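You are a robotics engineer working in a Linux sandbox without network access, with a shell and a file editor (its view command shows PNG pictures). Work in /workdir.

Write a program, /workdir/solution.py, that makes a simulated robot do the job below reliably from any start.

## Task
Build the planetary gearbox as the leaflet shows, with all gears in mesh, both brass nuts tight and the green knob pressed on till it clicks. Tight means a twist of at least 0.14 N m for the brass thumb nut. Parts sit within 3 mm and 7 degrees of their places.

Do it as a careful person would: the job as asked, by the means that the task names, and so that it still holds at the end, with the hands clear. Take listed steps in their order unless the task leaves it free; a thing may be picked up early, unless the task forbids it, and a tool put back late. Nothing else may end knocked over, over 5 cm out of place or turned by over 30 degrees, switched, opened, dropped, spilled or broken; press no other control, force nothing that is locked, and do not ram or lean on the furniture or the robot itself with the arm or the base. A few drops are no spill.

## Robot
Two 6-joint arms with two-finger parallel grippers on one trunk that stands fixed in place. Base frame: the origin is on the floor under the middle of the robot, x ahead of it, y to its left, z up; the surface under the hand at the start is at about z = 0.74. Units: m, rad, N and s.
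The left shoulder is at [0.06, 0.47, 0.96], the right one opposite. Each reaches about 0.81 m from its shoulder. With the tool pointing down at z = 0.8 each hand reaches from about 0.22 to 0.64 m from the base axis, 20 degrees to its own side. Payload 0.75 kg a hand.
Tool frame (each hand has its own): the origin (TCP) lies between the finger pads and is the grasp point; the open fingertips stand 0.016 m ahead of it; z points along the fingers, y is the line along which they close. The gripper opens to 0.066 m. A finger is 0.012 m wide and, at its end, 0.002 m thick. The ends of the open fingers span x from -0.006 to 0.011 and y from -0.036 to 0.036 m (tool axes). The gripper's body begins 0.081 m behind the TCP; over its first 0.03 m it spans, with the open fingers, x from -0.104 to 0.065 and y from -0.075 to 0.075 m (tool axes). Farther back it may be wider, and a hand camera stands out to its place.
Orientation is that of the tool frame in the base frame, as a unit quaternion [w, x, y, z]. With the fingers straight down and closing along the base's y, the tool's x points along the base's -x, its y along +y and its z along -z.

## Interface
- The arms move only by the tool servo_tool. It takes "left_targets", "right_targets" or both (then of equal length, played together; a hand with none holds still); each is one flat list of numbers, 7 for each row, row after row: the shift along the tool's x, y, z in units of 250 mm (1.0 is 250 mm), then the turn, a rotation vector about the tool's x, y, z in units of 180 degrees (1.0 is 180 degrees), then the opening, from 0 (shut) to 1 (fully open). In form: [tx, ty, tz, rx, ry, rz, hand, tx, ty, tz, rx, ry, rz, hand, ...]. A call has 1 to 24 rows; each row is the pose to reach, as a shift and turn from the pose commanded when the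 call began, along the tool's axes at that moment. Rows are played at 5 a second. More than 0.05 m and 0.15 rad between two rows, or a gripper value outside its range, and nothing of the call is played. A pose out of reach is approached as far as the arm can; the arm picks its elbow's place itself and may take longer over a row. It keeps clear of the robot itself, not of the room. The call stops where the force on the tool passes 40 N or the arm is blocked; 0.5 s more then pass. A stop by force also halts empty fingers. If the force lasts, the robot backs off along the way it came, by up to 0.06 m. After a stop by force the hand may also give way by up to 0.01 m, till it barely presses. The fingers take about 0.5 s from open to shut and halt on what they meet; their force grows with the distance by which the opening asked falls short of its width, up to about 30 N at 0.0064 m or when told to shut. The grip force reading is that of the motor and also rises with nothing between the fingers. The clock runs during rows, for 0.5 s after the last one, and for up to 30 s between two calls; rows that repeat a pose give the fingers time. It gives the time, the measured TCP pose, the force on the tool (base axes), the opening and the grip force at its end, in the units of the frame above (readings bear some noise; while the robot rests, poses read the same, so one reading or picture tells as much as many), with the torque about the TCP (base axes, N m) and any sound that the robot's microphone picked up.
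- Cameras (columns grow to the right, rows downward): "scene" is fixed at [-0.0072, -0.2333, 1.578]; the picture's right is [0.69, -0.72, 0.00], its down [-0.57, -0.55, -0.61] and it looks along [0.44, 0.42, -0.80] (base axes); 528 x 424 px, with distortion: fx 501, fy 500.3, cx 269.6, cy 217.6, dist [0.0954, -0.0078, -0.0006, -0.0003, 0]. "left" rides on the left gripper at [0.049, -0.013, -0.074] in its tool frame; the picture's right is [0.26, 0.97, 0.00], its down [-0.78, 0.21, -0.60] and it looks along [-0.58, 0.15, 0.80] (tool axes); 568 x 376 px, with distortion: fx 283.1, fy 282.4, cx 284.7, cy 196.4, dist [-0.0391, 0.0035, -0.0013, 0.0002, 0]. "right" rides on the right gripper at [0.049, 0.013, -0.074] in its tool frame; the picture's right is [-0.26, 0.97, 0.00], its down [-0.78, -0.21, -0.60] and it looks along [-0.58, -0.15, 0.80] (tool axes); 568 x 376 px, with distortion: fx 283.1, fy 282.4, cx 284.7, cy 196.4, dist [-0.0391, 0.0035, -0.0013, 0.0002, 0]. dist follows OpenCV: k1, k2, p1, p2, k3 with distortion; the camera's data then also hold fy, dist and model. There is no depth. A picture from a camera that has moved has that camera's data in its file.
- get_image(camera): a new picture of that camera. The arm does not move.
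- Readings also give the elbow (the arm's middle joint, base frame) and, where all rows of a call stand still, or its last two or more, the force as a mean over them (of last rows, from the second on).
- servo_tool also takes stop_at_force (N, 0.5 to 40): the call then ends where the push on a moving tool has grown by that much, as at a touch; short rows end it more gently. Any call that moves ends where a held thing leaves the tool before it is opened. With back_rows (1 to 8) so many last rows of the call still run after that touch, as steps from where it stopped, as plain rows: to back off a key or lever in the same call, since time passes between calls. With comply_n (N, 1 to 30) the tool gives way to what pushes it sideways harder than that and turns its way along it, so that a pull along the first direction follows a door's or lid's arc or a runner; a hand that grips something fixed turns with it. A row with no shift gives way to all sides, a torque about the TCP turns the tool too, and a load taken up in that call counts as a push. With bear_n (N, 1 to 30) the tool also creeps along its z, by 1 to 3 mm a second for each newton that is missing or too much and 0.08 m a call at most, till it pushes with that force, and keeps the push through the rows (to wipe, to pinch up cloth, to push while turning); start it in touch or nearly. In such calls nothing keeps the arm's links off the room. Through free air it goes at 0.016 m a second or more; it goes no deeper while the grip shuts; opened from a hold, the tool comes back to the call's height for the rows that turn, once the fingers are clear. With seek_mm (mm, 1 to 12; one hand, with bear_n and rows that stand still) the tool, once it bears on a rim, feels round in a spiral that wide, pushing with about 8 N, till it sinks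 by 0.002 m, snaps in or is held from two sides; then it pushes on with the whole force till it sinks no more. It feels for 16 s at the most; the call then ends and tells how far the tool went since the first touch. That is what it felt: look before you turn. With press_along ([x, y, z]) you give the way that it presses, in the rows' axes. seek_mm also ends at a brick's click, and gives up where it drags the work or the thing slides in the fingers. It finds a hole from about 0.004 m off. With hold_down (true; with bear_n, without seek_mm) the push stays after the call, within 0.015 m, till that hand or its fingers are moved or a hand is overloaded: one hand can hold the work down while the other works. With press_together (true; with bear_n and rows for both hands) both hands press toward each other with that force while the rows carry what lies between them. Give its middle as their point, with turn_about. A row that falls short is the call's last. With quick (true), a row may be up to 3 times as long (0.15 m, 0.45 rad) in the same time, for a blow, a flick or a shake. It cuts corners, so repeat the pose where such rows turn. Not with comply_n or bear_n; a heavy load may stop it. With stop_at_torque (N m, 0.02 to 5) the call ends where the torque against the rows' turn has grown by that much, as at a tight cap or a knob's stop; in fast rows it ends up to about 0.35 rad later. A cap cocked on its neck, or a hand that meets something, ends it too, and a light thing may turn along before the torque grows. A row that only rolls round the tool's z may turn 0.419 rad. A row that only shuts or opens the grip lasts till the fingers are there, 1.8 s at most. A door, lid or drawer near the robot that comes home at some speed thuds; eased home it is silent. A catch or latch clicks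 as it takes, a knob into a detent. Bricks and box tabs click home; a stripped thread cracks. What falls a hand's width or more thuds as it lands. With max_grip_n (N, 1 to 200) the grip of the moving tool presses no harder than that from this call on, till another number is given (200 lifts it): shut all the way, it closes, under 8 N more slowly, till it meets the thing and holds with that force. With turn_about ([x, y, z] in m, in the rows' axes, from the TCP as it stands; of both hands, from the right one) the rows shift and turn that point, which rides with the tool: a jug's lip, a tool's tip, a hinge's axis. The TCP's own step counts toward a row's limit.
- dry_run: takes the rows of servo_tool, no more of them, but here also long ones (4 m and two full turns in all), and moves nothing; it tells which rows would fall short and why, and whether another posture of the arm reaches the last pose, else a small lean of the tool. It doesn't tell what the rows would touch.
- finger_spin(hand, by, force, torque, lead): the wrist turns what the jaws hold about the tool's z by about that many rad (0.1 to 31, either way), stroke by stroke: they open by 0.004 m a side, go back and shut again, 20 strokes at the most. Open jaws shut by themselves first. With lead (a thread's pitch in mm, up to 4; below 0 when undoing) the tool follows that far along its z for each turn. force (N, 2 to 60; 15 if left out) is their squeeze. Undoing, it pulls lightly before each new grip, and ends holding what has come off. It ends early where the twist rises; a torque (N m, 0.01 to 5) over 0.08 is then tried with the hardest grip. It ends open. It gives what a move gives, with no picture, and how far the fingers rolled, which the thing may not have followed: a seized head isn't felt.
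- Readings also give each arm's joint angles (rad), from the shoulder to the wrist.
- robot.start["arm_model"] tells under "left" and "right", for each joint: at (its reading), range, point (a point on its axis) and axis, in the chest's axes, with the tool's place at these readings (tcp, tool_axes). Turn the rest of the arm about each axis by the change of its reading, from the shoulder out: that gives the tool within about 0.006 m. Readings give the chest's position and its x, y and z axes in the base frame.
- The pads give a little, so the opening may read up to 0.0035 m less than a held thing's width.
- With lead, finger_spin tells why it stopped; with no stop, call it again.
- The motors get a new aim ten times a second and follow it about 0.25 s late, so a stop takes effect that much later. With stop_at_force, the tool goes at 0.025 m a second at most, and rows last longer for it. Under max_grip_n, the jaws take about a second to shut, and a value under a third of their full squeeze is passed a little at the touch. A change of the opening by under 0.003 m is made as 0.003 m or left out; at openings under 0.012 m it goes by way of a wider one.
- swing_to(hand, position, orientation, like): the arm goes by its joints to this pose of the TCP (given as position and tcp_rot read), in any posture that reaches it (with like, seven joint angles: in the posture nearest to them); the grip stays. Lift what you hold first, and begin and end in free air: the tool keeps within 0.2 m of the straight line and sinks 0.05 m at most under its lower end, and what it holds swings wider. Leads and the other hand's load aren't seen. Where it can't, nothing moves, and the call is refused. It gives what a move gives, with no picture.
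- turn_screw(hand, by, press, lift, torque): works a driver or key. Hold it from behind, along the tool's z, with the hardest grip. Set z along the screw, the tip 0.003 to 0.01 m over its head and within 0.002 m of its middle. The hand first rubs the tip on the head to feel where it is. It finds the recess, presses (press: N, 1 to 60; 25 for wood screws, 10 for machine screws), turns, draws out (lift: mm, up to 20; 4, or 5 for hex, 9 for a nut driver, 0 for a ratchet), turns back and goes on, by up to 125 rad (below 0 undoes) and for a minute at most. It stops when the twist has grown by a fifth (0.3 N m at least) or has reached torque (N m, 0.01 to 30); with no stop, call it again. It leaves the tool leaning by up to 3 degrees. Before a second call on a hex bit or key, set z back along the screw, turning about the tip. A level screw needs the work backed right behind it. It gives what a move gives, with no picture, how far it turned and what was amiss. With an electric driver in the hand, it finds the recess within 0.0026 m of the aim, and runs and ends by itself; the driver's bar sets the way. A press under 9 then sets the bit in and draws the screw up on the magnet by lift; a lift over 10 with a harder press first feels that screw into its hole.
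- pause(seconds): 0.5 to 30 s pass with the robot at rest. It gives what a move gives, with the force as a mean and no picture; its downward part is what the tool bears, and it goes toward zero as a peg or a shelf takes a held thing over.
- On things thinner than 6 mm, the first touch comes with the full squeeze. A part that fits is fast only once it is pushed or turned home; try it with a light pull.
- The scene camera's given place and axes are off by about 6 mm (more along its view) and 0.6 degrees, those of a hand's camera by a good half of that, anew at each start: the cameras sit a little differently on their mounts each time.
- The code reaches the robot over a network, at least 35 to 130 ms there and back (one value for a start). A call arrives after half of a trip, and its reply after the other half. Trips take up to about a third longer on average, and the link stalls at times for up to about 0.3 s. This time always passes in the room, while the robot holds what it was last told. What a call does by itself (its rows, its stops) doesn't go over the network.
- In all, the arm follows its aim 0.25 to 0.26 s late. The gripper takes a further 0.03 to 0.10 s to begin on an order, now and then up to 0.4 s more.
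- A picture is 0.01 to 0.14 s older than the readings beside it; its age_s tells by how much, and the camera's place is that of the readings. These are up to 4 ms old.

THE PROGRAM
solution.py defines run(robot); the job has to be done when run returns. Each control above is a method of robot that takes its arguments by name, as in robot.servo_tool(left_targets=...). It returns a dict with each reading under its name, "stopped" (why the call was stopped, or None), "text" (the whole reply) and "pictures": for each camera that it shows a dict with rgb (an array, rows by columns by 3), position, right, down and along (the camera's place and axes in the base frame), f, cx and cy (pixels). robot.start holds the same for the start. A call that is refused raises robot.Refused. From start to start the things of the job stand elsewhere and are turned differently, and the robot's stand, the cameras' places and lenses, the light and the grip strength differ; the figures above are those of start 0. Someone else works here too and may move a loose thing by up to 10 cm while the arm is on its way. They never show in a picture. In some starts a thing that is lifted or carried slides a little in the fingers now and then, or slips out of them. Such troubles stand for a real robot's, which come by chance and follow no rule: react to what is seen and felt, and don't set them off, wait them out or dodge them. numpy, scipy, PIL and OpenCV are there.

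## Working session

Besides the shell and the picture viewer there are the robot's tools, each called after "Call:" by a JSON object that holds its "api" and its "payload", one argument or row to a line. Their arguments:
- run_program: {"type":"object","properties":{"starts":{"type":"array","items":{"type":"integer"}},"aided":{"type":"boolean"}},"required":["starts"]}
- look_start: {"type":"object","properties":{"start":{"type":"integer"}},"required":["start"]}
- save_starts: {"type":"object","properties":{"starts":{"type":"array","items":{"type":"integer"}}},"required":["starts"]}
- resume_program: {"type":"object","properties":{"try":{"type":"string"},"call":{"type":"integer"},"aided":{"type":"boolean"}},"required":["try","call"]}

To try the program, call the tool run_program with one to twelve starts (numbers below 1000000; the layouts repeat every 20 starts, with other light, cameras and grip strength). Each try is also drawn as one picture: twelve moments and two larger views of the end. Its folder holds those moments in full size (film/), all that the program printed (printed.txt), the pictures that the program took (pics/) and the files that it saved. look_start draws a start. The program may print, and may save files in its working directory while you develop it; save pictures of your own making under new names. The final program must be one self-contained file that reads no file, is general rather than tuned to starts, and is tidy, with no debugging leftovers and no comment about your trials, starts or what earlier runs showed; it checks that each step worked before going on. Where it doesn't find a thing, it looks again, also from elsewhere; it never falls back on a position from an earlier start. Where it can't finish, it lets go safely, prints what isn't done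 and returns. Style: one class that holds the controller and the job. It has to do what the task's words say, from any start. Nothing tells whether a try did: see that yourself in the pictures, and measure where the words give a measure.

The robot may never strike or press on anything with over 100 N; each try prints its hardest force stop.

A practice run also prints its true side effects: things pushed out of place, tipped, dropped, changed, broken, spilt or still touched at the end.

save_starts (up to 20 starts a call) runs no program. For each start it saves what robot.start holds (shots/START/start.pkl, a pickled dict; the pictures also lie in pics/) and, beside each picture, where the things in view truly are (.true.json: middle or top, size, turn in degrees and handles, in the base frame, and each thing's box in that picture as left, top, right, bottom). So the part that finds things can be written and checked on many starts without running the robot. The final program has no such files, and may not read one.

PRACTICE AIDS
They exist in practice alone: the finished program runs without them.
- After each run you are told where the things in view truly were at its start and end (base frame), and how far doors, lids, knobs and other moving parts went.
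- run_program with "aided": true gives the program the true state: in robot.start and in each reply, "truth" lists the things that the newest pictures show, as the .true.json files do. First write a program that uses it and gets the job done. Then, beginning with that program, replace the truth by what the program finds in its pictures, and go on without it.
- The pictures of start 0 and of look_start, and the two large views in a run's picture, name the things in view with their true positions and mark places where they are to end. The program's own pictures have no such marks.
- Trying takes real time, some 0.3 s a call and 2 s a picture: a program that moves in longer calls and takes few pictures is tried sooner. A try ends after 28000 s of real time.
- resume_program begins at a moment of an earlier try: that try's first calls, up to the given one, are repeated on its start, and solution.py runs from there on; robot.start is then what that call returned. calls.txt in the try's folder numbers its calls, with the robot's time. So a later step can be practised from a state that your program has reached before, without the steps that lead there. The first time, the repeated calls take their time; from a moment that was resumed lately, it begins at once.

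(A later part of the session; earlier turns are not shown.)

```bash
cd /workdir; for f in src/d_see.py src/e_hand.py src/e_kin.py; do echo "#### $f"; cat $f; done
```

```text
#### src/d_see.py
# ---------------------------------------------------------------- seeing

def make_view(picture):
    image = picture["rgb"].astype(np.float32)
    rotation = np.array([picture["right"], picture["down"], picture["along"]], float).T
    return Record(image=cv2.GaussianBlur(image, (0, 0), 0.6), gain=np.ones(3), fingers=[],
                  size=np.array(image.shape[1::-1]), dist=np.array(picture["dist"], float),
                  focal=np.array([picture["f"], picture["fy"]]),
                  centre=np.array([picture["cx"], picture["cy"]]),
                  pose=pose(Rotation.from_matrix(rotation).as_matrix(),
                            1000 * np.array(picture["position"])))


def distort(view, flat):
    k1, k2, p1, p2 = view.dist[:4]
    x, y = flat[..., 0], flat[..., 1]
    r2 = np.minimum(x * x + y * y, 3.0)
    scale = 1 + k1 * r2 + k2 * r2 * r2
    return np.stack([x * scale + 2 * p1 * x * y + p2 * (r2 + 2 * x * x),
                     y * scale + p1 * (r2 + 2 * y * y) + 2 * p2 * x * y], -1)


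def project(view, points):
    """Pixels of points in the camera's frame."""
    return distort(view, points[..., :2] / np.maximum(points[..., 2:], 1.0)) * view.focal + view.centre


def pixels_of(view, points):
    """Pixels of points in the work frame."""
    return project(view, carry(inv(view.pose), points))


def rays(view, pixels):
    """Directions in the work frame through these pixels."""
    seen = (np.asarray(pixels, float) - view.centre) / view.focal
    flat = seen.copy()
    for _ in range(4):
        flat += seen - distort(view, flat)
    return unit(np.concatenate([flat, np.ones_like(flat[..., :1])], -1)) @ view.pose[:3, :3].T


def inside(view, pixels, margin=3):
    return ((pixels > margin) & (pixels < view.size - 1 - margin)).all(-1)


def sample(image, pixels):
    pixels = pixels.astype(np.float32)
    return cv2.remap(image, pixels[..., 0], pixels[..., 1], cv2.INTER_LINEAR,
                     borderMode=cv2.BORDER_REPLICATE)


def finger_depth(view, directions):
    """How far these rays go before they meet a finger."""
    local = directions @ view.pose[:3, :3]
    depth = np.full(len(local), np.inf)
    for planes in view.fingers:
        rate = local @ planes[:, :3].T + 1e-12
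        reach = -planes[:, 3] / rate
        enter = np.where(rate < 0, reach, 0).max(1)
        depth = np.where(enter < np.where(rate > 0, reach, depth[:, None]).min(1),
                         np.minimum(enter, depth), depth)
    return depth


def cast(view, directions, scene):
    """What these rays meet: its distance, its place in the scene list, its paint and its light."""
    eye = view.pose[:3, 3]
    depth = np.where(directions[:, 2] < -0.01, (TABLE - eye[2]) / np.minimum(directions[:, 2], -0.01), 5e3)
    owner = np.full(len(depth), -1)
    paint, light = np.zeros(len(depth), int), np.ones(len(depth))
    for index, body in enumerate(scene):
        shape = body.shape
        o, d = carry(inv(body.pose), eye), directions @ body.pose[:3, :3] + 1e-9
        a, b = (shape.lo - 0.1 - o) / d, (shape.hi + 0.1 - o) / d
        near, far = np.maximum(np.minimum(a, b).max(1), 0), np.minimum(np.maximum(a, b).min(1), depth)
        k = np.flatnonzero(far > near)
        if not len(k):
            continue
        count = min(int((far - near)[k].max() / 0.6) + 3, 110)
        t = (near[k, None] + (far - near)[k, None] * np.linspace(0, 1, count)).astype(np.float32)
        o, d = o.astype(np.float32), d[k].astype(np.float32)
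        cell = shape.cell_of(o[0] + d[:, :1] * t, o[1] + d[:, 1:2] * t)
        z = o[2] + d[:, 2:] * t
        low, top = shape.low.take(cell), shape.top.take(cell)
        full = (z >= low) & (z <= top)
        row = np.flatnonzero(full.any(1))
        first = full[row].argmax(1)
        before = z[row, np.maximum(first - 1, 0)]
        rise = body.pose[2, 2]
        wall = 0.9 * np.sqrt(max(0.0, 1 - rise * rise))
        facing = np.where(before > top[row, first], rise, np.where(before < low[row, first], -rise, wall))
        k = k[row]
        depth[k], owner[k] = t[row, first], index
        paint[k], light[k] = shape.paints.take(cell[row, first]), 0.62 + 0.38 * facing
    finger = finger_depth(view, directions)
    hidden = finger < depth
    depth[hidden], owner[hidden], paint[hidden] = finger[hidden], -2, 1
    return depth, owner, paint, light


def hue(colours):
    return colours / (colours.sum(-1, keepdims=True) + 45) - colours.mean(-1, keepdims=True) / (
        colours.sum(-1, keepdims=True) + 45)


def expected_edges(view, body, scene, most=500):
    """The edges of a body that the view should show, with the colours on their two sides."""
    local = inv(view.pose) @ body.pose
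    rows = outline_points(body.shape, inv(local)[:3, 3])
    points = carry(local, rows[:, :3])
    uv = project(view, points)
    keep = (points[:, 2] > 15) & inside(view, uv, 4)
    rows, points, uv = rows[keep], points[keep], uv[keep]
    along = unit(project(view, points + 0.1 * rows[:, 3:6] @ local[:3, :3].T) - uv)
    normal = along[:, ::-1] * [1, -1]
    grid = 2.5
    while True:
        key = (uv // grid) @ [1, 1000] + 1e6 * rows[:, 9]
        k = np.unique(key, return_index=True)[1]
        if len(k) <= 1.8 * most:
            break
        grid *= 1.4
    rows, points, uv, normal = rows[k], points[k], uv[k], normal[k]
    distance = np.linalg.norm(points, axis=1)
    directions = rays(view, np.r_[uv - 1.2 * normal, uv + 1.2 * normal])
    depth, owner, paint, light = (a.reshape(2, -1) for a in cast(view, directions, scene))
    slack = 1.2 + 5 * distance / view.focal[0]
    own = owner == next(i for i, other in enumerate(scene) if other is body)
    seen = ((depth > distance - 1.5 * slack).all(0) & (owner != -2).all(0)
            & (own & (depth < distance + 2 * slack)).any(0))
    colours = COLOURS[paint] * light[..., None] * view.gain
    mirror = MIRRORS[paint].any(0)
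    seen &= mirror & (paint[0] != paint[1]) | (np.abs(colours[1] - colours[0]).max(0 - 1) > 6)
    return Record(view=view, body=body, points=rows[seen, :3], wall=rows[seen, 6:9], number=rows[seen, 9],
                  uv=uv[seen], normal=normal[seen], colours=colours[:, seen], mirror=mirror[seen],
                  own=own[:, seen], paint=paint[:, seen])


def edge_filter(edges):
    """For each edge, the colour weights that give 1 for the expected step across it."""
    change = edges.colours[1] - edges.colours[0]
    mean = unit(edges.colours.sum(0))
    weights = change - 0.85 * mean * (change * mean).sum(1, keepdims=True)
    return weights / ((weights * change).sum(1, keepdims=True) + 12)


def find_edges(edges, reach):
    """Looks across each expected edge and notes the likeliest steps of colour."""
    steps = np.arange(-reach - 2, reach + 2.01, 0.5)
    line = sample(edges.view.image, edges.uv[:, None] + edges.normal[:, None] * steps[:, None])
    change = line[:, 4:] - line[:, :-4]
    answer = np.einsum("nsc,nc->ns", change, edge_filter(edges))
    plain = edges.mirror & (np.abs(hue(edges.colours / edges.view.gain)).max((0, 2)) < 0.06)
    answer[plain] = np.linalg.norm(change[plain], axis=2) / 60
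    left, mid, right = answer[:, 1:-3], answer[:, 2:-2], answer[:, 3:-1]
    strong = np.linalg.norm(change[:, 2:-2], axis=2)
    weight = np.where((mid >= left) & (mid > right) & (mid > 0),
                      mid * mid / (mid * mid + 0.04) * strong ** 2 / (strong ** 2 + 25), 0)
    for side, colours in enumerate((line[:, :-8], line[:, 8:])):
        wanted = hue(edges.colours[side] / edges.view.gain)[:, None]
        allowed = 0.035 + 0.5 * np.linalg.norm(wanted, axis=2) + 0.04 * MIRRORS[edges.paint[side], None]
        off = np.linalg.norm(hue(colours / edges.view.gain) - wanted, axis=2) / allowed
        floor = np.where(edges.own[side], 0.02, 0.3)[:, None]
        weight *= floor + (1 - floor) / (1 + off ** 4)
    best = np.argsort(-weight, 1)[:, :4]
    place = steps[4:-4] + 0.25 * (right - left) / np.maximum(2 * mid - left - right, 1e-6)
    edges.weight = np.take_along_axis(weight, best, 1)
    edges.found = np.clip(np.take_along_axis(place, best, 1), -reach - 1, reach + 1)
    return edges


def edge_misfit(edges, sigma):
    """How far each edge lies from what was found, the trust in that, and how poses change it."""
    view = edges.view
    local = inv(view.pose) @ edges.body.pose
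    points = carry(local, edges.points)
    off = edges.found - ((project(view, points) - edges.uv) * edges.normal).sum(1, keepdims=True)
    share = edges.weight * np.exp(-0.5 * (off / sigma) ** 2)
    total = share.sum(1)
    trust = total / (total + 0.15) * edges.weight.max(1)
    slope = edges.normal * view.focal / points[:, 2:]
    slope = np.c_[slope, -(slope * points[:, :2]).sum(1) / points[:, 2]]
    own = slope @ local[:3, :3]
    return ((share * off).sum(1) / (total + 1e-9), trust,
            -np.c_[slope, np.cross(points, slope)], np.c_[own, np.cross(edges.points, own)])


def agreement(edges):
    """The share of the expected edges that the picture shows within a pixel."""
    if not len(edges.uv):
        return 0.0
    points = carry(inv(edges.view.pose) @ edges.body.pose, edges.points)
    off = edges.found - ((project(edges.view, points) - edges.uv) * edges.normal).sum(1, keepdims=True)
    return float((edges.weight * np.exp(-0.5 * off ** 2)).max(1).sum() / (len(off) + 3))


def fit(views, bodies, scene, free, spread, reaches=(7, 3), most=500):
    """Moves the free cameras and bodies, within their spread, onto the edges in the pictures.

    Returns their steps, the information that the edges gave, and the edges.
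    """
    start = [thing.pose for thing in free]
    slot = {id(thing): 6 * i for i, thing in enumerate(free)}
    size = 6 * len(free)
    moved, info, sets = np.zeros(size), np.zeros((size, size)), []
    for reach in reaches:
        sets = [expected_edges(view, body, scene, most) for view in views for body in bodies]
        sets = [find_edges(edges, reach) for edges in sets if len(edges.uv) >= 6]
        for sigma in np.geomspace(0.6 * reach, max(0.7, 0.2 * reach), 5):
            info, pull = np.zeros((size, size)), np.zeros(size)
            for edges in sets:
                off, trust, by_camera, by_body = edge_misfit(edges, sigma)
                slopes = np.zeros((len(off), size))
                for thing, columns in ((edges.view, by_camera), (edges.body, by_body)):
                    if id(thing) in slot:
                        slopes[:, slot[id(thing)]:slot[id(thing)] + 6] = columns
                trust = trust / (0.5 * sigma) ** 2 / (1 + trust.sum() / 40)
                info += slopes.T @ (slopes * trust[:, None])
                pull += slopes.T @ (trust * off)
            moved = spread @ np.linalg.solve(np.eye(size) + info @ spread, pull + info @ moved)
            for i, thing in enumerate(free):
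                thing.pose = start[i] @ step(moved[6 * i:6 * i + 6])
    return moved, info, sets


def best_slide(sets, reach, stride=1.5):
    """The slide of the picture, in pixels, that lays the most expected edges on real ones."""
    view = sets[0].view
    uv, normal = (np.vstack([getattr(e, name) for e in sets]) for name in ("uv", "normal"))
    weights = np.vstack([edge_filter(e) for e in sets])
    k = np.linspace(0, len(uv) - 1, min(len(uv), 260)).astype(int)
    soft = cv2.GaussianBlur(view.image, (0, 0), 0.7 * stride)
    slopes = [cv2.Sobel(soft, -1, *d) / 2.5 for d in ((1, 0), (0, 1))]
    line = np.arange(-reach, reach + 0.01, stride)
    slides = np.stack(np.meshgrid(line, line), -1).reshape(-1, 2)
    where = uv[k, None] + slides
    answer = sum(np.einsum("nsc,nc->ns", sample(slopes[a], where), weights[k] * normal[k, a, None])
                 for a in (0, 1))
    score = (np.clip(answer, -0.2, 0.5) * inside(view, where)).mean(0)
    return slides[score.argmax()], float(score.max())


#### src/e_hand.py
# ---------------------------------------------------------------- the hand

# The hand frame has the tool's axes and its origin midway between the fingertips.
FINGER = (
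    [(x, y, 0) for x in (-4.8, 4.8) for y in (-0.2, 2.2)]
    + [(-38, 9.3, -88), (-38, 38, -88), (17, 6.2, -57), (16.3, 28, -57)],
    [(x, y, z) for x, z in ((19, -56), (24, -61), (25, -68), (23, -73), (16, -77), (14, -95),
                            (-20, -95), (0, -56)) for y in (-0.108 * z, 26)],
)


def finger_planes(mount, opening):
    """The fingers as convex bodies in the frame of a camera with this pose in the hand."""
    return [ConvexHull(carry(inv(mount), (np.array(piece) + [0, opening / 2, 0]) * [1, side, 1])).equations
            for piece in FINGER for side in (-1, 1)]


#### src/e_kin.py
# ---------------------------------------------------------------- the arm

UPPER, FOREARM, WRIST = np.array([59.55, 0.0, 300.0]), 300.0, 200.0
TIP = shift(2.3, 0, 15.2)
DOWN = turn(y=np.pi)
JOINT_LOW = np.array([-2.6, -1.2, 0.42, -2.2, 0.35, -2.95])
JOINT_HIGH = np.array([2.6, 1.16, 2.55, 2.2, 2.1, 2.95])


def about(axis, angles):
    """A stack of poses that turn about one axis."""
    angles = np.asarray(angles, float)
    t = np.tile(np.eye(4), angles.shape + (1, 1))
    i, j = (axis + 1) % 3, (axis + 2) % 3
    t[..., i, i] = t[..., j, j] = np.cos(angles)
    t[..., j, i], t[..., i, j] = np.sin(angles), -np.sin(angles)
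    return t


def forward(q):
    """The tool's pose from the shoulder, for joint angles in the right arm's sense."""
    q = np.moveaxis(np.asarray(q, float), -1, 0)
    return (about(2, q[0]) @ about(1, q[1]) @ shift(*UPPER) @ about(1, q[2]) @ shift(z=FOREARM)
            @ about(2, q[3]) @ about(1, q[4]) @ about(2, q[5]) @ shift(z=WRIST))


def backward(tool):
    """The joint angles for tool poses; beyond its reach the arm comes out stretched."""
    x, y, z = np.moveaxis(tool[..., :3, 3] - WRIST * tool[..., :3, 2], -1, 0)
    upper, kink = np.linalg.norm(UPPER), np.arctan2(UPPER[0], UPPER[2])
    d = np.clip(np.sqrt(x * x + y * y + z * z), 60, upper + FOREARM - 0.8)
    waist = np.arctan2(y, x)
    shoulder = (np.arctan2(np.hypot(x, y), z) - kink
                - np.arccos((upper ** 2 + d * d - FOREARM ** 2) / (2 * upper * d)))
    elbow = np.arccos((d * d - upper ** 2 - FOREARM ** 2) / (2 * upper * FOREARM)) + kink
    m = about(1, -shoulder - elbow) @ about(2, -waist) @ tool
    return np.stack([waist, shoulder, elbow, np.arctan2(m[..., 1, 2], m[..., 0, 2]),
                     np.arccos(np.clip(m[..., 2, 2], -1, 1)),
                     np.arctan2(m[..., 2, 1], -m[..., 2, 0])], -1)


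def slack(q):
    """How far each joint's aim leads the joint when it moves down (row 0) or up (row 1) in angle."""
    forearm = 3.6 * np.sin(q[1] + q[2])
    load = forearm + 6.6 * np.sin(q[1] + 0.2)
    return 1e-3 * np.array([[-3.5, -12 - 4.7 * load, -4 - 3 * forearm, -3, -6, -3],
                            [3.5, 8 - 1.8 * load, 7 - forearm, 3, 4, 3]])


def adjoint(t):
    """Takes a small step in the frame of a parent to the frame that has the pose t in it."""
    r = t[:3, :3].T
    return np.block([[r, r @ np.cross(np.eye(3), -t[:3, 3])], [np.zeros((3, 3)), r]])
```

```bash
cd /workdir; echo ------; cat summ.txt | head -120
```

```text
------
== 0 [0.364, 0.3291, 1.0814] [0.3532, -0.0168, 0.9629] [-0.0001, -0.0001, 0.96] [-0.0072 -0.2333  1.578 ] {'scene': ((424, 528, 3), 501.0), 'right': ((376, 568, 3), 283.1), 'left': ((376, 568, 3), 283.1)}
  black ball bearing       [0.417, 0.338, 0.756] loc -0.168 -0.063 yaw -141.0 tilt 0 [0.752, 0.76] [0.026, 0.026, 0.008]
  black gearbox housing    [0.48, 0.17, 0.779] loc 0.000 0.000 yaw -90.0 tilt 0 [0.752, 0.806] [0.15, 0.112, 0.054]
  brass thumb nut          [0.336, 0.219, 0.746] loc -0.049 -0.144 yaw 175.0 tilt 0 [0.74, 0.753] [0.02, 0.02, 0.013]
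  brass thumb nut          [0.352, -0.02, 0.758] loc 0.190 -0.128 yaw -16.0 tilt 0 [0.752, 0.765] [0.02, 0.02, 0.013]
  gearbox kit board        [0.48, 0.17, 0.75] loc 0.000 0.000 yaw -90.0 tilt 0 [0.74, 0.761] [0.64, 0.26, 0.021]
  green drive knob         [0.359, -0.086, 0.759] loc 0.256 -0.121 yaw -1.0 tilt 0 [0.752, 0.766] [0.032, 0.032, 0.014]
  grey ring gear           [0.542, 0.365, 0.759] loc -0.195 0.062 yaw -90.0 tilt 0 [0.752, 0.766] [0.143, 0.108, 0.014]
  orange planet gear       [0.333, 0.175, 0.753] loc -0.005 -0.147 yaw 175.0 tilt 22 [0.739, 0.766] [0.035, 0.035, 0.014]
  orange planet gear       [0.445, -0.005, 0.759] loc 0.175 -0.035 yaw -90.0 tilt 0 [0.752, 0.766] [0.035, 0.035, 0.014]
  orange planet gear       [0.445, -0.06, 0.759] loc 0.230 -0.035 yaw -90.0 tilt 0 [0.752, 0.766] [0.035, 0.035, 0.014]
  steel planet axle        [0.465, 0.373, 0.764] loc -0.203 -0.015 yaw -114.0 tilt 0 [0.752, 0.776] [0.01, 0.01, 0.024]
  steel planet axle        [0.354, 0.391, 0.764] loc -0.221 -0.126 yaw 77.0 tilt 0 [0.752, 0.776] [0.01, 0.01, 0.024]
  steel planet axle        [0.489, 0.478, 0.764] loc -0.308 0.009 yaw -87.0 tilt 0 [0.752, 0.776] [0.01, 0.01, 0.024]
  teal planet carrier      [0.385, 0.493, 0.753] loc -0.323 -0.095 yaw -149.0 tilt 16 [0.732, 0.773] [0.07, 0.063, 0.017]
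  white gearbox cover      [0.565, -0.018, 0.758] loc 0.188 0.085 yaw -117.0 tilt 0 [0.752, 0.765] [0.143, 0.108, 0.013]
  yellow sun gear          [0.441, -0.171, 0.762] loc 0.341 -0.039 yaw -170.0 tilt 30 [0.731, 0.792] [0.035, 0.035, 0.046]
== 1 [0.2813, 0.07, 1.0463] [0.3123, -0.1667, 1.0636] [0.0, -0.0, 0.9599] [0.1998 0.6618 1.8632] {'scene': ((424, 528, 3), 567.8), 'right': ((376, 568, 3), 283.1), 'left': ((376, 568, 3), 283.1)}
  black ball bearing       [0.539, 0.304, 0.744] loc -0.334 -0.041 yaw -107.0 tilt 0 [0.74, 0.748] [0.026, 0.026, 0.008]
  black gearbox housing    [0.58, -0.03, 0.779] loc 0.000 0.000 yaw -90.0 tilt 0 [0.752, 0.806] [0.15, 0.112, 0.054]
  brass thumb nut          [0.411, -0.056, 0.746] loc 0.026 -0.169 yaw 10.0 tilt 180 [0.74, 0.753] [0.02, 0.02, 0.013]
  brass thumb nut          [0.436, -0.247, 0.749] loc 0.217 -0.144 yaw -2.0 tilt 51 [0.737, 0.761] [0.02, 0.02, 0.013]
  gearbox kit board        [0.58, -0.03, 0.75] loc 0.000 0.000 yaw -90.0 tilt 0 [0.74, 0.761] [0.64, 0.26, 0.021]
  green drive knob         [0.434, -0.338, 0.753] loc 0.308 -0.146 yaw 147.0 tilt 24 [0.738, 0.768] [0.032, 0.032, 0.014]
  grey ring gear           [0.634, 0.188, 0.759] loc -0.218 0.054 yaw 83.0 tilt 0 [0.752, 0.766] [0.143, 0.108, 0.014]
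  orange planet gear       [0.459, -0.164, 0.759] loc 0.134 -0.121 yaw -11.0 tilt 0 [0.752, 0.766] [0.035, 0.035, 0.014]
  orange planet gear       [0.531, -0.195, 0.759] loc 0.165 -0.049 yaw -70.0 tilt 0 [0.752, 0.766] [0.035, 0.035, 0.014]
  orange planet gear       [0.542, -0.273, 0.759] loc 0.243 -0.038 yaw 85.0 tilt 0 [0.752, 0.766] [0.035, 0.035, 0.014]
  steel planet axle        [0.53, 0.09, 0.764] loc -0.120 -0.050 yaw -21.0 tilt 0 [0.752, 0.776] [0.01, 0.01, 0.024]
  steel planet axle        [0.426, -0.009, 0.745] loc -0.021 -0.154 yaw -88.0 tilt 90 [0.739, 0.751] [0.01, 0.01, 0.024]
  steel planet axle        [0.432, 0.041, 0.745] loc -0.071 -0.148 yaw 91.0 tilt 90 [0.739, 0.751] [0.01, 0.01, 0.024]
  teal planet carrier      [0.453, 0.267, 0.76] loc -0.297 -0.127 yaw 88.0 tilt 0 [0.752, 0.769] [0.07, 0.063, 0.017]
  white gearbox cover      [0.642, -0.225, 0.758] loc 0.195 0.062 yaw -90.0 tilt 0 [0.752, 0.765] [0.143, 0.108, 0.013]
  yellow sun gear          [0.507, -0.383, 0.763] loc 0.353 -0.073 yaw -83.0 tilt 0 [0.74, 0.786] [0.035, 0.035, 0.046]
== 2 [0.3962, 0.2357, 0.9993] [0.3405, -0.0961, 1.0125] [0.0001, 0.0, 0.9599] [-0.033  -0.3625  1.5985] {'scene': ((424, 528, 3), 512.1), 'right': ((376, 568, 3), 283.1), 'left': ((376, 568, 3), 283.1)}
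  black ball bearing       [0.39, 0.182, 0.756] loc -0.112 -0.040 yaw 21.0 tilt 0 [0.752, 0.76] 
  black gearbox housing    [0.43, 0.07, 0.779] loc 0.000 0.000 yaw -90.0 tilt 0 [0.752, 0.806] 
  brass thumb nut          [0.461, -0.043, 0.758] loc 0.113 0.031 yaw -172.0 tilt 0 [0.752, 0.765] 
  brass thumb nut          [0.281, -0.153, 0.746] loc 0.223 -0.149 yaw -102.0 tilt 0 [0.74, 0.753] 
  gearbox kit board        [0.43, 0.07, 0.75] loc 0.000 0.000 yaw -90.0 tilt 0 [0.74, 0.761] [0.64, 0.26, 0.021]
  green drive knob         [0.348, -0.211, 0.759] loc 0.281 -0.082 yaw 179.0 tilt 0 [0.752, 0.766] 
  grey ring gear           [0.484, 0.319, 0.759] loc -0.249 0.054 yaw -25.0 tilt 0 [0.752, 0.766] 
  orange planet gear       [0.294, 0.056, 0.756] loc 0.014 -0.136 yaw 142.0 tilt 43 [0.735, 0.778] 
  orange planet gear       [0.395, -0.105, 0.759] loc 0.175 -0.035 yaw -90.0 tilt 0 [0.752, 0.766] 
  orange planet gear       [0.395, -0.16, 0.759] loc 0.230 -0.035 yaw -90.0 tilt 0 [0.752, 0.766] 
  steel planet axle        [0.278, 0.216, 0.745] loc -0.146 -0.152 yaw -79.0 tilt 90 [0.738, 0.752] 
  steel planet axle        [0.395, 0.217, 0.764] loc -0.147 -0.035 yaw 73.0 tilt 0 [0.752, 0.776] 
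  steel planet axle        [0.441, 0.218, 0.764] loc -0.148 0.011 yaw -116.0 tilt 0 [0.752, 0.776] 
  teal planet carrier      [0.286, 0.288, 0.75] loc -0.218 -0.144 yaw 98.0 tilt 15 [0.732, 0.767] 
  white gearbox cover      [0.513, -0.151, 0.758] loc 0.221 0.083 yaw -16.0 tilt 0 [0.752, 0.765] 
  yellow sun gear          [0.382, -0.32, 0.753] loc 0.390 -0.048 yaw 171.0 tilt 117 [0.724, 0.783] 
== 3 [0.321, 0.1503, 1.0361] [0.3395, -0.1011, 0.9904] [0.0001, 0.0, 0.9599] [ 0.3085 -0.6975  1.3958] {'scene': ((424, 528, 3), 506.3), 'right': ((376, 568, 3), 283.1), 'left': ((376, 568, 3), 283.1)}
  black ball bearing       [0.295, 0.188, 0.752] loc -0.118 -0.135 yaw -175.0 tilt 51 [0.739, 0.765] 
  black gearbox housing    [0.43, 0.07, 0.779] loc 0.000 0.000 yaw -90.0 tilt 0 [0.752, 0.806] 
  brass thumb nut          [0.374, -0.042, 0.758] loc 0.112 -0.056 yaw 99.0 tilt 0 [0.752, 0.765] 
  brass thumb nut          [0.342, -0.149, 0.758] loc 0.219 -0.088 yaw -13.0 tilt 0 [0.752, 0.765] 
  gearbox kit board        [0.43, 0.07, 0.75] loc 0.000 0.000 yaw -90.0 tilt 0 [0.74, 0.761] [0.64, 0.26, 0.021]
  green drive knob         [0.282, -0.203, 0.747] loc 0.273 -0.148 yaw 146.0 tilt 0 [0.74, 0.754] 
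  grey ring gear           [0.511, 0.342, 0.759] loc -0.272 0.081 yaw 85.0 tilt 0 [0.752, 0.766] 
  orange planet gear       [0.285, 0.026, 0.753] loc 0.044 -0.145 yaw -158.0 tilt 24 [0.738, 0.769] 
  orange planet gear       [0.395, -0.105, 0.759] loc 0.175 -0.035 yaw -90.0 tilt 0 [0.752, 0.766] 
  orange planet gear       [0.28, -0.123, 0.747] loc 0.193 -0.150 yaw -153.0 tilt 0 [0.74, 0.754] 
  steel planet axle        [0.369, 0.176, 0.764] loc -0.106 -0.061 yaw 114.0 tilt 0 [0.752, 0.776] 
  steel planet axle        [0.387, 0.248, 0.764] loc -0.178 -0.043 yaw 117.0 tilt 0 [0.752, 0.776] 
  steel planet axle        [0.374, 0.408, 0.752] loc -0.338 -0.056 yaw -31.0 tilt 0 [0.74, 0.764] 
  teal planet carrier      [0.341, 0.35, 0.76] loc -0.280 -0.089 yaw 6.0 tilt 9 [0.745, 0.775] 
  white gearbox cover      [0.492, -0.125, 0.758] loc 0.195 0.062 yaw -90.0 tilt 0 [0.752, 0.765] 
  yellow sun gear          [0.373, -0.276, 0.763] loc 0.346 -0.057 yaw -112.0 tilt 0 [0.74, 0.786] 
== 4 [0.3491, 0.0557, 0.964] [0.3378, -0.2467, 1.066] [0.0, -0.0001, 0.9601] [ 0.1552 -0.7083  1.3689] {'scene': ((424, 528, 3), 565.3), 'right': ((376, 568, 3), 283.1), 'left': ((376, 568, 3), 283.1)}
  black ball bearing       [0.465, 0.132, 0.756] loc -0.162 -0.065 yaw 77.0 tilt 0 [0.752, 0.76] 
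  black gearbox housing    [0.53, -0.03, 0.779] loc 0.000 0.000 yaw -90.0 tilt 0 [0.752, 0.806] 
  brass thumb nut          [0.435, -0.131, 0.758] loc 0.101 -0.095 yaw 47.0 tilt 0 [0.752, 0.765] 
  brass thumb nut          [0.386, -0.269, 0.746] loc 0.239 -0.144 yaw -178.0 tilt 0 [0.74, 0.753] 
  gearbox kit board        [0.53, -0.03, 0.75] loc 0.000 0.000 yaw -90.0 tilt 0 [0.74, 0.761] [0.64, 0.26, 0.021]
  green drive knob         [0.394, -0.209, 0.756] loc 0.179 -0.136 yaw -2.0 tilt 43 [0.74, 0.773] 
  grey ring gear           [0.618, 0.174, 0.759] loc -0.204 0.088 yaw 155.0 tilt 0 [0.752, 0.766] 
  orange planet gear       [0.495, -0.15, 0.759] loc 0.120 -0.035 yaw -90.0 tilt 0 [0.752, 0.766] 
  orange planet gear       [0.44, -0.297, 0.759] loc 0.267 -0.090 yaw -68.0 tilt 0 [0.752, 0.766] 
  orange planet gear       [0.495, -0.26, 0.759] loc 0.230 -0.035 yaw -90.0 tilt 0 [0.752, 0.766] 
  steel planet axle        [0.39, 0.014, 0.752] loc -0.044 -0.140 yaw 32.0 tilt 0 [0.74, 0.764] 
  steel planet axle        [0.555, 0.075, 0.764] loc -0.105 0.025 yaw 145.0 tilt 0 [0.752, 0.776] 
  teal planet carrier      [0.387, 0.128, 0.749] loc -0.158 -0.143 yaw 167.0 tilt 21 [0.724, 0.773] 
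  white gearbox cover      [0.592, -0.225, 0.758] loc 0.195 0.062 yaw -90.0 tilt 0 [0.752, 0.765] 
  yellow sun gear          [0.515, -0.4, 0.763] loc 0.370 -0.015 yaw 159.0 tilt 0 [0.74, 0.786] 
== 5 [0.3129, 0.1654, 1.0706] [0.2767, -0.0864, 1.0715] [0.0002, 0.0001, 0.9602] [ 0.2828 -0.662   1.3705] {'scene': ((424, 528, 3), 509.4), 'right': ((376, 568, 3), 283.1), 'left': ((376, 568, 3), 283.1)}
  black ball bearing       [0.55, 0.358, 0.756] loc -0.288 0.020 yaw -19.0 tilt 0 [0.752, 0.76] 
  black gearbox housing    [0.53, 0.07, 0.779] loc 0.000 0.000 yaw -90.0 tilt 0 [0.752, 0.806] 
  brass thumb nut          [0.361, 0.033, 0.746] loc 0.037 -0.169 yaw -164.0 tilt 180 [0.74, 0.753] 
  brass thumb nut          [0.432, -0.115, 0.758] loc 0.185 -0.098 yaw -90.0 tilt 0 [0.752, 0.765] 
  gearbox kit board        [0.53, 0.07, 0.75] loc 0.000 0.000 yaw -90.0 tilt 0 [0.74, 0.761] [0.64, 0.26, 0.021]
  green drive knob         [0.423, -0.172, 0.759] loc 0.242 -0.107 yaw 173.0 tilt 0 [0.752, 0.766] 
  grey ring gear           [0.632, 0.265, 0.759] loc -0.195 0.102 yaw 177.0 tilt 0 [0.752, 0.766] 
  orange planet gear       [0.468, 0.193, 0.759] loc -0.123 -0.062 yaw 90.0 tilt 0 [0.752, 0.766] 
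  orange planet gear       [0.495, -0.105, 0.759] loc 0.175 -0.035 yaw -90.0 tilt 0 [0.752, 0.766] 
  orange planet gear       [0.495, -0.16, 0.759] loc 0.230 -0.035 yaw -90.0 tilt 0 [0.752, 0.766] 
  steel planet axle        [0.529, 0.312, 0.764] loc -0.242 -0.001 yaw -135.0 tilt 0 [0.752, 0.776] 
  steel planet axle        [0.48, 0.244, 0.764] loc -0.174 -0.050 yaw 34.0 tilt 0 [0.752, 0.776] 
  steel planet axle        [0.395, 0.139, 0.752] loc -0.069 -0.135 yaw -123.0 tilt 0 [0.74, 0.764] 
  teal planet carrier      [0.473, 0.386, 0.76] loc -0.316 -0.057 yaw 11.0 tilt 0 [0.752, 0.769] 
  white gearbox cover      [0.617, -0.134, 0.758] loc 0.204 0.087 yaw 151.0 tilt 0 [0.752, 0.765] 
  yellow sun gear          [0.412, -0.235, 0.775] loc 0.305 -0.118 yaw 13.0 tilt 0 [0.752, 0.798] 
== 6 [0.4369, 0.2824, 1.0084] [0.3312, -0.1245, 1.016] [0.0002, -0.0, 0.9601] [-0.0798 -0.2658  1.3613] {'scene': ((424, 528, 3), 476.1), 'right': ((376, 568, 3), 283.1), 'left': ((376, 568, 3), 283.1)}
  black ball bearing       [0.596, 0.426, 0.756] loc -0.306 0.016 yaw 56.0 tilt 0 [0.752, 0.76] 
  black gearbox housing    [0.58, 0.12, 0.779] loc 0.000 0.000 yaw -90.0 tilt 0 [0.752, 0.806] 
  brass thumb nut          [0.477, 0.004, 0.758] loc 0.116 -0.103 yaw 83.0 tilt 0 [0.752, 0.765] 
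  brass thumb nut          [0.436, -0.143, 0.746] loc 0.263 -0.144 yaw 87.0 tilt 0 [0.74, 0.753] 
  gearbox kit board        [0.58, 0.12, 0.75] loc 0.000 0.000 yaw -90.0 tilt 0 [0.74, 0.761] [0.64, 0.26, 0.021]
  green drive knob         [0.433, -0.086, 0.753] loc 0.206 -0.147 yaw -123.0 tilt 23 [0.738, 0.768] 
  grey ring gear           [0.642, 0.315, 0.759] loc -0.195 0.062 yaw -90.0 tilt 0 [0.752, 0.766] 
  orange planet gear       [0.537, 0.01, 0.759] loc 0.110 -0.043 yaw -169.0 tilt 0 [0.752, 0.766] 
  orange planet gear       [0.545, -0.055, 0.759] loc 0.175 -0.035 yaw -90.0 tilt 0 [0.752, 0.766] 
  orange planet gear       [0.525, -0.129, 0.759] loc 0.249 -0.055 yaw -126.0 tilt 0 [0.752, 0.766] 
  steel planet axle        [0.405, 0.375, 0.745] loc -0.255 -0.175 yaw 87.0 tilt 90 [0.739, 0.751] 
  steel planet axle        [0.563, 0.226, 0.764] loc -0.106 -0.017 yaw -117.0 tilt 0 [0.752, 0.776] 
  steel planet axle        [0.439, 0.084, 0.752] loc 0.036 -0.141 yaw 101.0 tilt 0 [0.74, 0.764] 
  teal planet carrier      [0.454, 0.246, 0.76] loc -0.126 -0.126 yaw -174.0 tilt 37 [0.73, 0.791] 
  white gearbox cover      [0.642, -0.075, 0.758] loc 0.195 0.062 yaw -90.0 tilt 0 [0.752, 0.765] 
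  yellow sun gear          [0.473, -0.191, 0.775] loc 0.311 -0.107 yaw -82.0 tilt 0 [0.752, 0.798] 
== 7 [0.3238, 0.1446, 1.0368] [0.3291, -0.1302, 1.0078] [-0.0002, -0.0001, 0.9598] [ 0.3889 -0.5302  1.5448] {'scene': ((424, 528, 3), 505.5), 'right': ((376, 568, 3), 283.1), 'left': ((376, 568, 3), 283.1)}
  black ball bearing       [0.535, 0.215, 0.756] loc -0.145 -0.045 yaw -90.0 tilt 0 [0.752, 0.76] 
```

```bash
cd /workdir; for f in dev/core.py dev/data.py dev/exp1.py dev/t10.py dev/plot.py dev/show.py dev/fing2.py; do echo "#### $f"; cat $f; done
```

```text
#### dev/core.py
import sys,glob,os,pickle,time
sys.path.insert(0,'/workdir/dev')
for _f in sorted(glob.glob('/workdir/src/[a-e]_*.py')): exec(compile(open(_f).read(),_f,'exec'))
from plot import grid,plot
np.set_printoptions(precision=2,suppress=True,linewidth=170)
def draw(view,sets,z=2,crop=None,flip=True,label=''):
    im=(255*np.clip(view.image[:,:,::-1]/255,0,1)**.7).astype(np.uint8)
    im=cv2.resize(im,None,fx=z,fy=z,interpolation=cv2.INTER_CUBIC)
    for e in sets:
        uv=project(view,carry(inv(view.pose)@e.body.pose,e.points))
        t=edge_misfit(e,1.0)[1] if hasattr(e,'found') else np.ones(len(uv))
        for p,w in zip(uv,t): cv2.circle(im,tuple(np.round(((p+.5)*z-.5)*16).astype(int)),12,(0,255,0) if w>.3 else (0,0,255),-1,cv2.LINE_AA,4)
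    if crop is not None:
        x0,y0,x1,y1=[int(max(0,c)*z) for c in crop]; im=im[y0:y1,x0:x1]
    if flip: im=im[::-1,::-1]
    im=np.ascontiguousarray(im); cv2.putText(im,label,(4,14),0,.45,(0,255,255)); return im
def tool_of(L,h):
    q=L[h+'_tcp_rot']; return pose(Rotation.from_quat([q[1],q[2],q[3],q[0]]).as_matrix(),1000*np.array(L[h+'_position']))
#### dev/data.py
from core import *
from show import pics
def load(run):
    """views of a data run, in the work frame, with finger masks"""
    S=pickle.load(open(f'shots/{run.split("start")[1]}/start.pkl','rb'))
    P=pics(run); T=P[0][4]['r']['truth']
    import json
    js=json.load(open(glob.glob(f'shots/{run.split("start")[1]}/pics/*scene.true.json')[0]))
    js=js if isinstance(js,list) else js['things']
    H=[t for t in js if 'board' in t['name']][0]['centre']; W=shift(-1000*H[0],-1000*H[1],-752)
    M=pickle.load(open('dev/mounts.pkl','rb')); j0=2*['006_start9','006_start13','006_start2'].index(run); V=[]
    for i,t,c,p,e in P:
        v=make_view(p); v.pose=W@v.pose; v.read=v.pose.copy(); v.i,v.tag,v.cam,v.run=i,t,c,run; v.truth=e['r'].get('truth'); v.W=W
        if c!='scene':
            v.mount=shift(z=-16)@M[j0+(c=='right')]; v.w=1000*e['last'][c+'_width']; v.fingers=finger_planes(v.mount,v.w)
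            v.q=np.delete(e['last'][c+'_joint angles'],2); v.tool=W@tool_of(e['last'],c)
        V.append(v)
    return V
def balance(view,scene):
    uv=np.stack(np.meshgrid(np.arange(10,view.size[0],20),np.arange(10,view.size[1],20)),-1).reshape(-1,2)
    d,o,p,l=cast(view,rays(view,uv),scene); k=(p==2)&(l>.9)
    if k.sum()>15: view.gain=np.median(view.image[uv[k,1],uv[k,0]],0)/COLOURS[2]
def swung(view,slide,roll=0):
    return view.pose@turn(slide[1]/view.focal[1],-slide[0]/view.focal[0],0)@turn(z=roll)
def register(v,bodies,scene,wide=True):
    p0=v.pose; best=(-1,p0); balance(v,scene)
    if wide:
        for roll in (-4,0,4):
            v.pose=p0@turn(z=roll*DEG); sets=[e for e in (expected_edges(v,b,scene,200) for b in bodies) if len(e.uv)>5]
            if not sets: continue
            s,sc=best_slide(sets,54,3); v.pose=swung(v,s)
            fit([v],bodies,scene,[v],np.diag(np.array([6,6,6,.04,.04,.04])**2),(12,6),200)
            sets=fit([v],bodies,scene,[v],np.diag(np.array([4,4,4,.03,.03,.03])**2),(4,),200)[2]
            sc=sum(agreement(e)*len(e.uv) for e in sets)
            if sc>best[0]: best=(sc,v.pose)
        v.pose=best[1]; balance(v,scene)
    return fit([v],bodies,scene,[v],np.diag(np.array([4,4,4,.03,.03,.03])**2),(5,3))[2]
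#### dev/exp1.py
import pickle
def run(robot):
    log=[]; h='right'; SH=shift(60,-470,960)
    def read(r):
        w,x,y,z=r[h+'_tcp_rot']; T=inv(SH)@pose(Rotation.from_quat([x,y,z,w]).as_matrix(),1000*np.array(r[h+'_position']))
        return backward(T),np.delete(r[h+'_joint angles'],2)
    st=Record()
    def swing(q):
        T=SH@forward(q); x,y,z,w=Rotation.from_matrix(T[:3,:3]).as_quat()
        r=robot.swing_to(hand=h,position=list(T[:3,3]/1000),orientation=[w,x,y,z]); st.aim=np.array(q); log.append(('swing',st.aim,*read(r),r['time_s']))
    def send(path,tag):
        rows=[list(gap(forward(st.aim),forward(q))/([250]*3+[np.pi]*3))+[1] for q in path]
        r=robot.servo_tool(right_targets=[float(x) for row in rows for x in row]); st.aim=path[-1]; log.append((tag,st.aim,*read(r),r['time_s']))
    x,y,z,w=Rotation.from_matrix(DOWN[:3,:3]).as_quat()
    robot.swing_to(hand='left',position=[.3,.42,1.0],orientation=[w,x,y,z])
    for q0 in (np.array([.7,.55,1.25,0,1.35,0.]),np.array([.7,.8,.7,.5,1.1,1.])):
        swing(q0)
        amp=np.array([10,35,20,10,12,10])*1e-3
        for rep in range(2):
            for a in np.r_[np.linspace(0,1,9)[1:],np.linspace(1,-1,17)[1:],np.linspace(-1,0,9)[1:]]:
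                send([q0+a*amp*(1+rep)]*2,'ramp')
            for k in range(3): send([st.aim]*8,'rest')
    pickle.dump(log,open('log.pkl','wb'))
#### dev/t10.py
from core import *
ims=[]
for s in (0,1):
    L=pickle.load(open(f'runs/007_start{s}/log.pkl','rb')); L=L[:71] if s==0 else L[71:]
    A=np.array([l[1] for l in L]); Q=np.array([l[2] for l in L]); J=np.array([l[3] for l in L]); q0=A[0]
    for j in range(6): ims.append(plot([(1000*(A-q0)[:,j],1000*(Q-q0)[:,j]),(1000*(A-q0)[:,j],1000*(J-q0)[:,j])],f'start {s} joint {j}',460,330,True))
    print(slack(q0)*1000); print([ (l[0],forward(l[2])[:3,3].round(1).tolist()) for l in L[32:36]], L[2][4]-L[1][4])
grid(ims,4,'v/a.png')
#### dev/plot.py
import numpy as np,cv2
COL=[(200,0,0),(0,0,220),(0,150,0),(150,0,150),(0,150,200),(0,0,0)]
def plot(series,title='',w=520,h=300,line=False):
    im=np.full((h,w,3),255,np.uint8)
    X=np.concatenate([np.asarray(s[0],float) for s in series]);Y=np.concatenate([np.asarray(s[1],float) for s in series])
    x0,x1,y0,y1=X.min(),X.max()+1e-9,Y.min(),Y.max()+1e-9
    f=lambda x,y:(int(50+(x-x0)/(x1-x0)*(w-60)),int(h-25-(y-y0)/(y1-y0)*(h-45)))
    for t in np.linspace(0,1,5):
        y=y0+t*(y1-y0);x=x0+t*(x1-x0)
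        cv2.line(im,f(x0,y),f(x1,y),(220,220,220));cv2.putText(im,'%.3g'%y,(2,f(x0,y)[1]+4),0,.38,(0,0,0))
        cv2.line(im,f(x,y0),f(x,y1),(220,220,220));cv2.putText(im,'%.4g'%x,(f(x,y0)[0]-22,h-8),0,.38,(0,0,0))
    for k,s in enumerate(series):
        P=[f(a,b) for a,b in zip(s[0],s[1])]
        for p in P: cv2.circle(im,p,2,COL[k%6],-1)
        if line: cv2.polylines(im,[np.array(P)],False,COL[k%6])
    cv2.putText(im,title,(60,14),0,.45,(0,0,0)); return im
def grid(ims,n,path=None):
    h=max(i.shape[0] for i in ims);w=max(i.shape[1] for i in ims)
    ims=[cv2.copyMakeBorder(i,0,h-i.shape[0],0,w-i.shape[1],0) for i in ims]
    ims=ims+[np.zeros_like(ims[0])]*(-len(ims)%n)
    g=np.vstack([np.hstack(ims[i:i+n]) for i in range(0,len(ims),n)])
    if path: cv2.imwrite(path,g)
    return g
#### dev/show.py
import sys; sys.path.insert(0,'dev')
import pickle,cv2,numpy as np
from plot import grid
def pics(run):
    L=pickle.load(open(f'runs/{run}/log.pkl','rb'))
    return [(i,e['tag'],e['k']['camera'],e['r']['pictures'][e['k']['camera']],e) for i,e in enumerate(L) if e['name']=='get_image']
if __name__=='__main__':
    P=pics(sys.argv[1]); ims=[]
    for i,t,c,p,e in P:
        if any(str(t).startswith(a) or a==str(i) for a in sys.argv[3:]):
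            im=np.ascontiguousarray(p['rgb'][::-1,::-1,::-1]); cv2.putText(im,f'{i} {t}',(5,14),0,.5,(0,255,255)); ims.append(im)
    grid(ims[:16],int(sys.argv[2]),'v/a.png')
#### dev/fing2.py
from core import *
from scipy.optimize import least_squares
inst=pickle.load(open('dev/fing.pkl','rb'))
nom={}
for k in (0,1):
    M=[inst[j][0].mount for j in range(k,6,2)]; nom[k]=pose(Rotation.from_matrix([m[:3,:3] for m in M]).mean().as_matrix(),np.mean([m[:3,3] for m in M],0))
names='xa xb xb2 yb2 xa2 ya2 yt y0'.split(); g0=np.array([6,-6,-16,0,24,20,2,0.])
def segs(g,w,s,camy):
    xa,xb,xb2,yb2,xa2,ya2,yt,y0=g
    A,B,A1,B2,A2,A3=np.array([[xa,0,16],[xb,0,16],[xa,yt,16],[xb2,yb2,-45],[xa2,yb2,-45],[xa2,ya2,-45]])
    L=[(A1,A3,.06,.55)]
    if w/2>s*camy+6: L+=[(A,B,.2,.8),(B,B2,.05,.9)]
    elif w/2<s*camy-2: L+=[(A,A2,.06,.4)]
    out=[]
    for a,b,t0,t1 in L:
        t=np.linspace(t0,t1,5 if t0==.2 else 16)[:,None]; out.append(np.c_[(a+(b-a)*t+[0,w/2+y0,0])*[1,s,1],np.tile((b-a)*[1,s,1],(len(t),1))])
    return np.vstack(out)
def pts(x,j,v):
    M=inst[j][0].mount@step(x[8+6*j:14+6*j]); out=[]
    for s in (-1,1):
        r=segs(x[:8],v.w,s,(-13,13)[j%2]); P=carry(inv(M),r[:,:3]); uv=project(v,P); t=unit(project(v,P+1e-3*r[:,3:]@M[:3,:3])-uv); n=t[:,::-1]*[1,-1]
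        c=project(v,carry(inv(M),np.array([3,s*(v.w/2+4),-10.]))); n*=np.sign(((uv-c)*n).sum(1))[:,None]; out.append(np.c_[uv,n])
    return np.vstack(out)
x=np.r_[g0,np.zeros(36)]
for reach in (22,12,6,3,3):
    obs=[]
    for j,V in enumerate(inst):
        for v in V:
            if v.w<15: continue
            q=pts(x,j,v); st=np.arange(-reach-1,reach+1.01,.25); line=sample(v.image,q[:,None,:2]+q[:,None,2:]*st[:,None]).mean(2)
            d=(line[:,8:]-line[:,:-8])*(line[:,:-8]<62); k=d.argmax(1); ok=(d.max(1)>25)&inside(v,q[:,:2])
            obs.append((j,v,q[:,:2]+q[:,2:]*st[4:-4][k][:,None],q[:,2:],ok))
    def res(x): return np.r_[np.concatenate([(((pts(x,j,v)[:,:2]-u)*n).sum(1))[ok] for j,v,u,n,ok in obs]),(x[8:].reshape(6,6)/[3,3,3,.006,.006,.006]).ravel()*.7,(x[0]+x[1])*3,(x[6]-2)*.3]
    r=least_squares(res,x,loss='soft_l1' if reach>6 else 'cauchy',f_scale=1,max_nfev=15); x=r.x; print(reach,np.median(np.abs(r.fun)),dict(zip(names,x[:8].round(2))))
print(x[8:].reshape(6,6)*[1,1,1,57,57,57])
for j in range(6): print((inst[j][0].mount@step(x[8+6*j:14+6*j]))[:3,3])
ims=[]
for j in (0,3):
  for v in (inst[j][5],inst[j][1],inst[j][2]):
    im=draw(v,[],1,flip=False)
    for p in pts(x,j,v): cv2.circle(im,tuple(np.round(p[:2]*16).astype(int)),14,(0,255,0),-1,cv2.LINE_AA,4)
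    ims.append(im)
grid(ims,3,'v/a.png')
pickle.dump([inst[j][0].mount@step(x[8+6*j:14+6*j]) for j in range(6)],open('dev/mounts.pkl','wb'))
```

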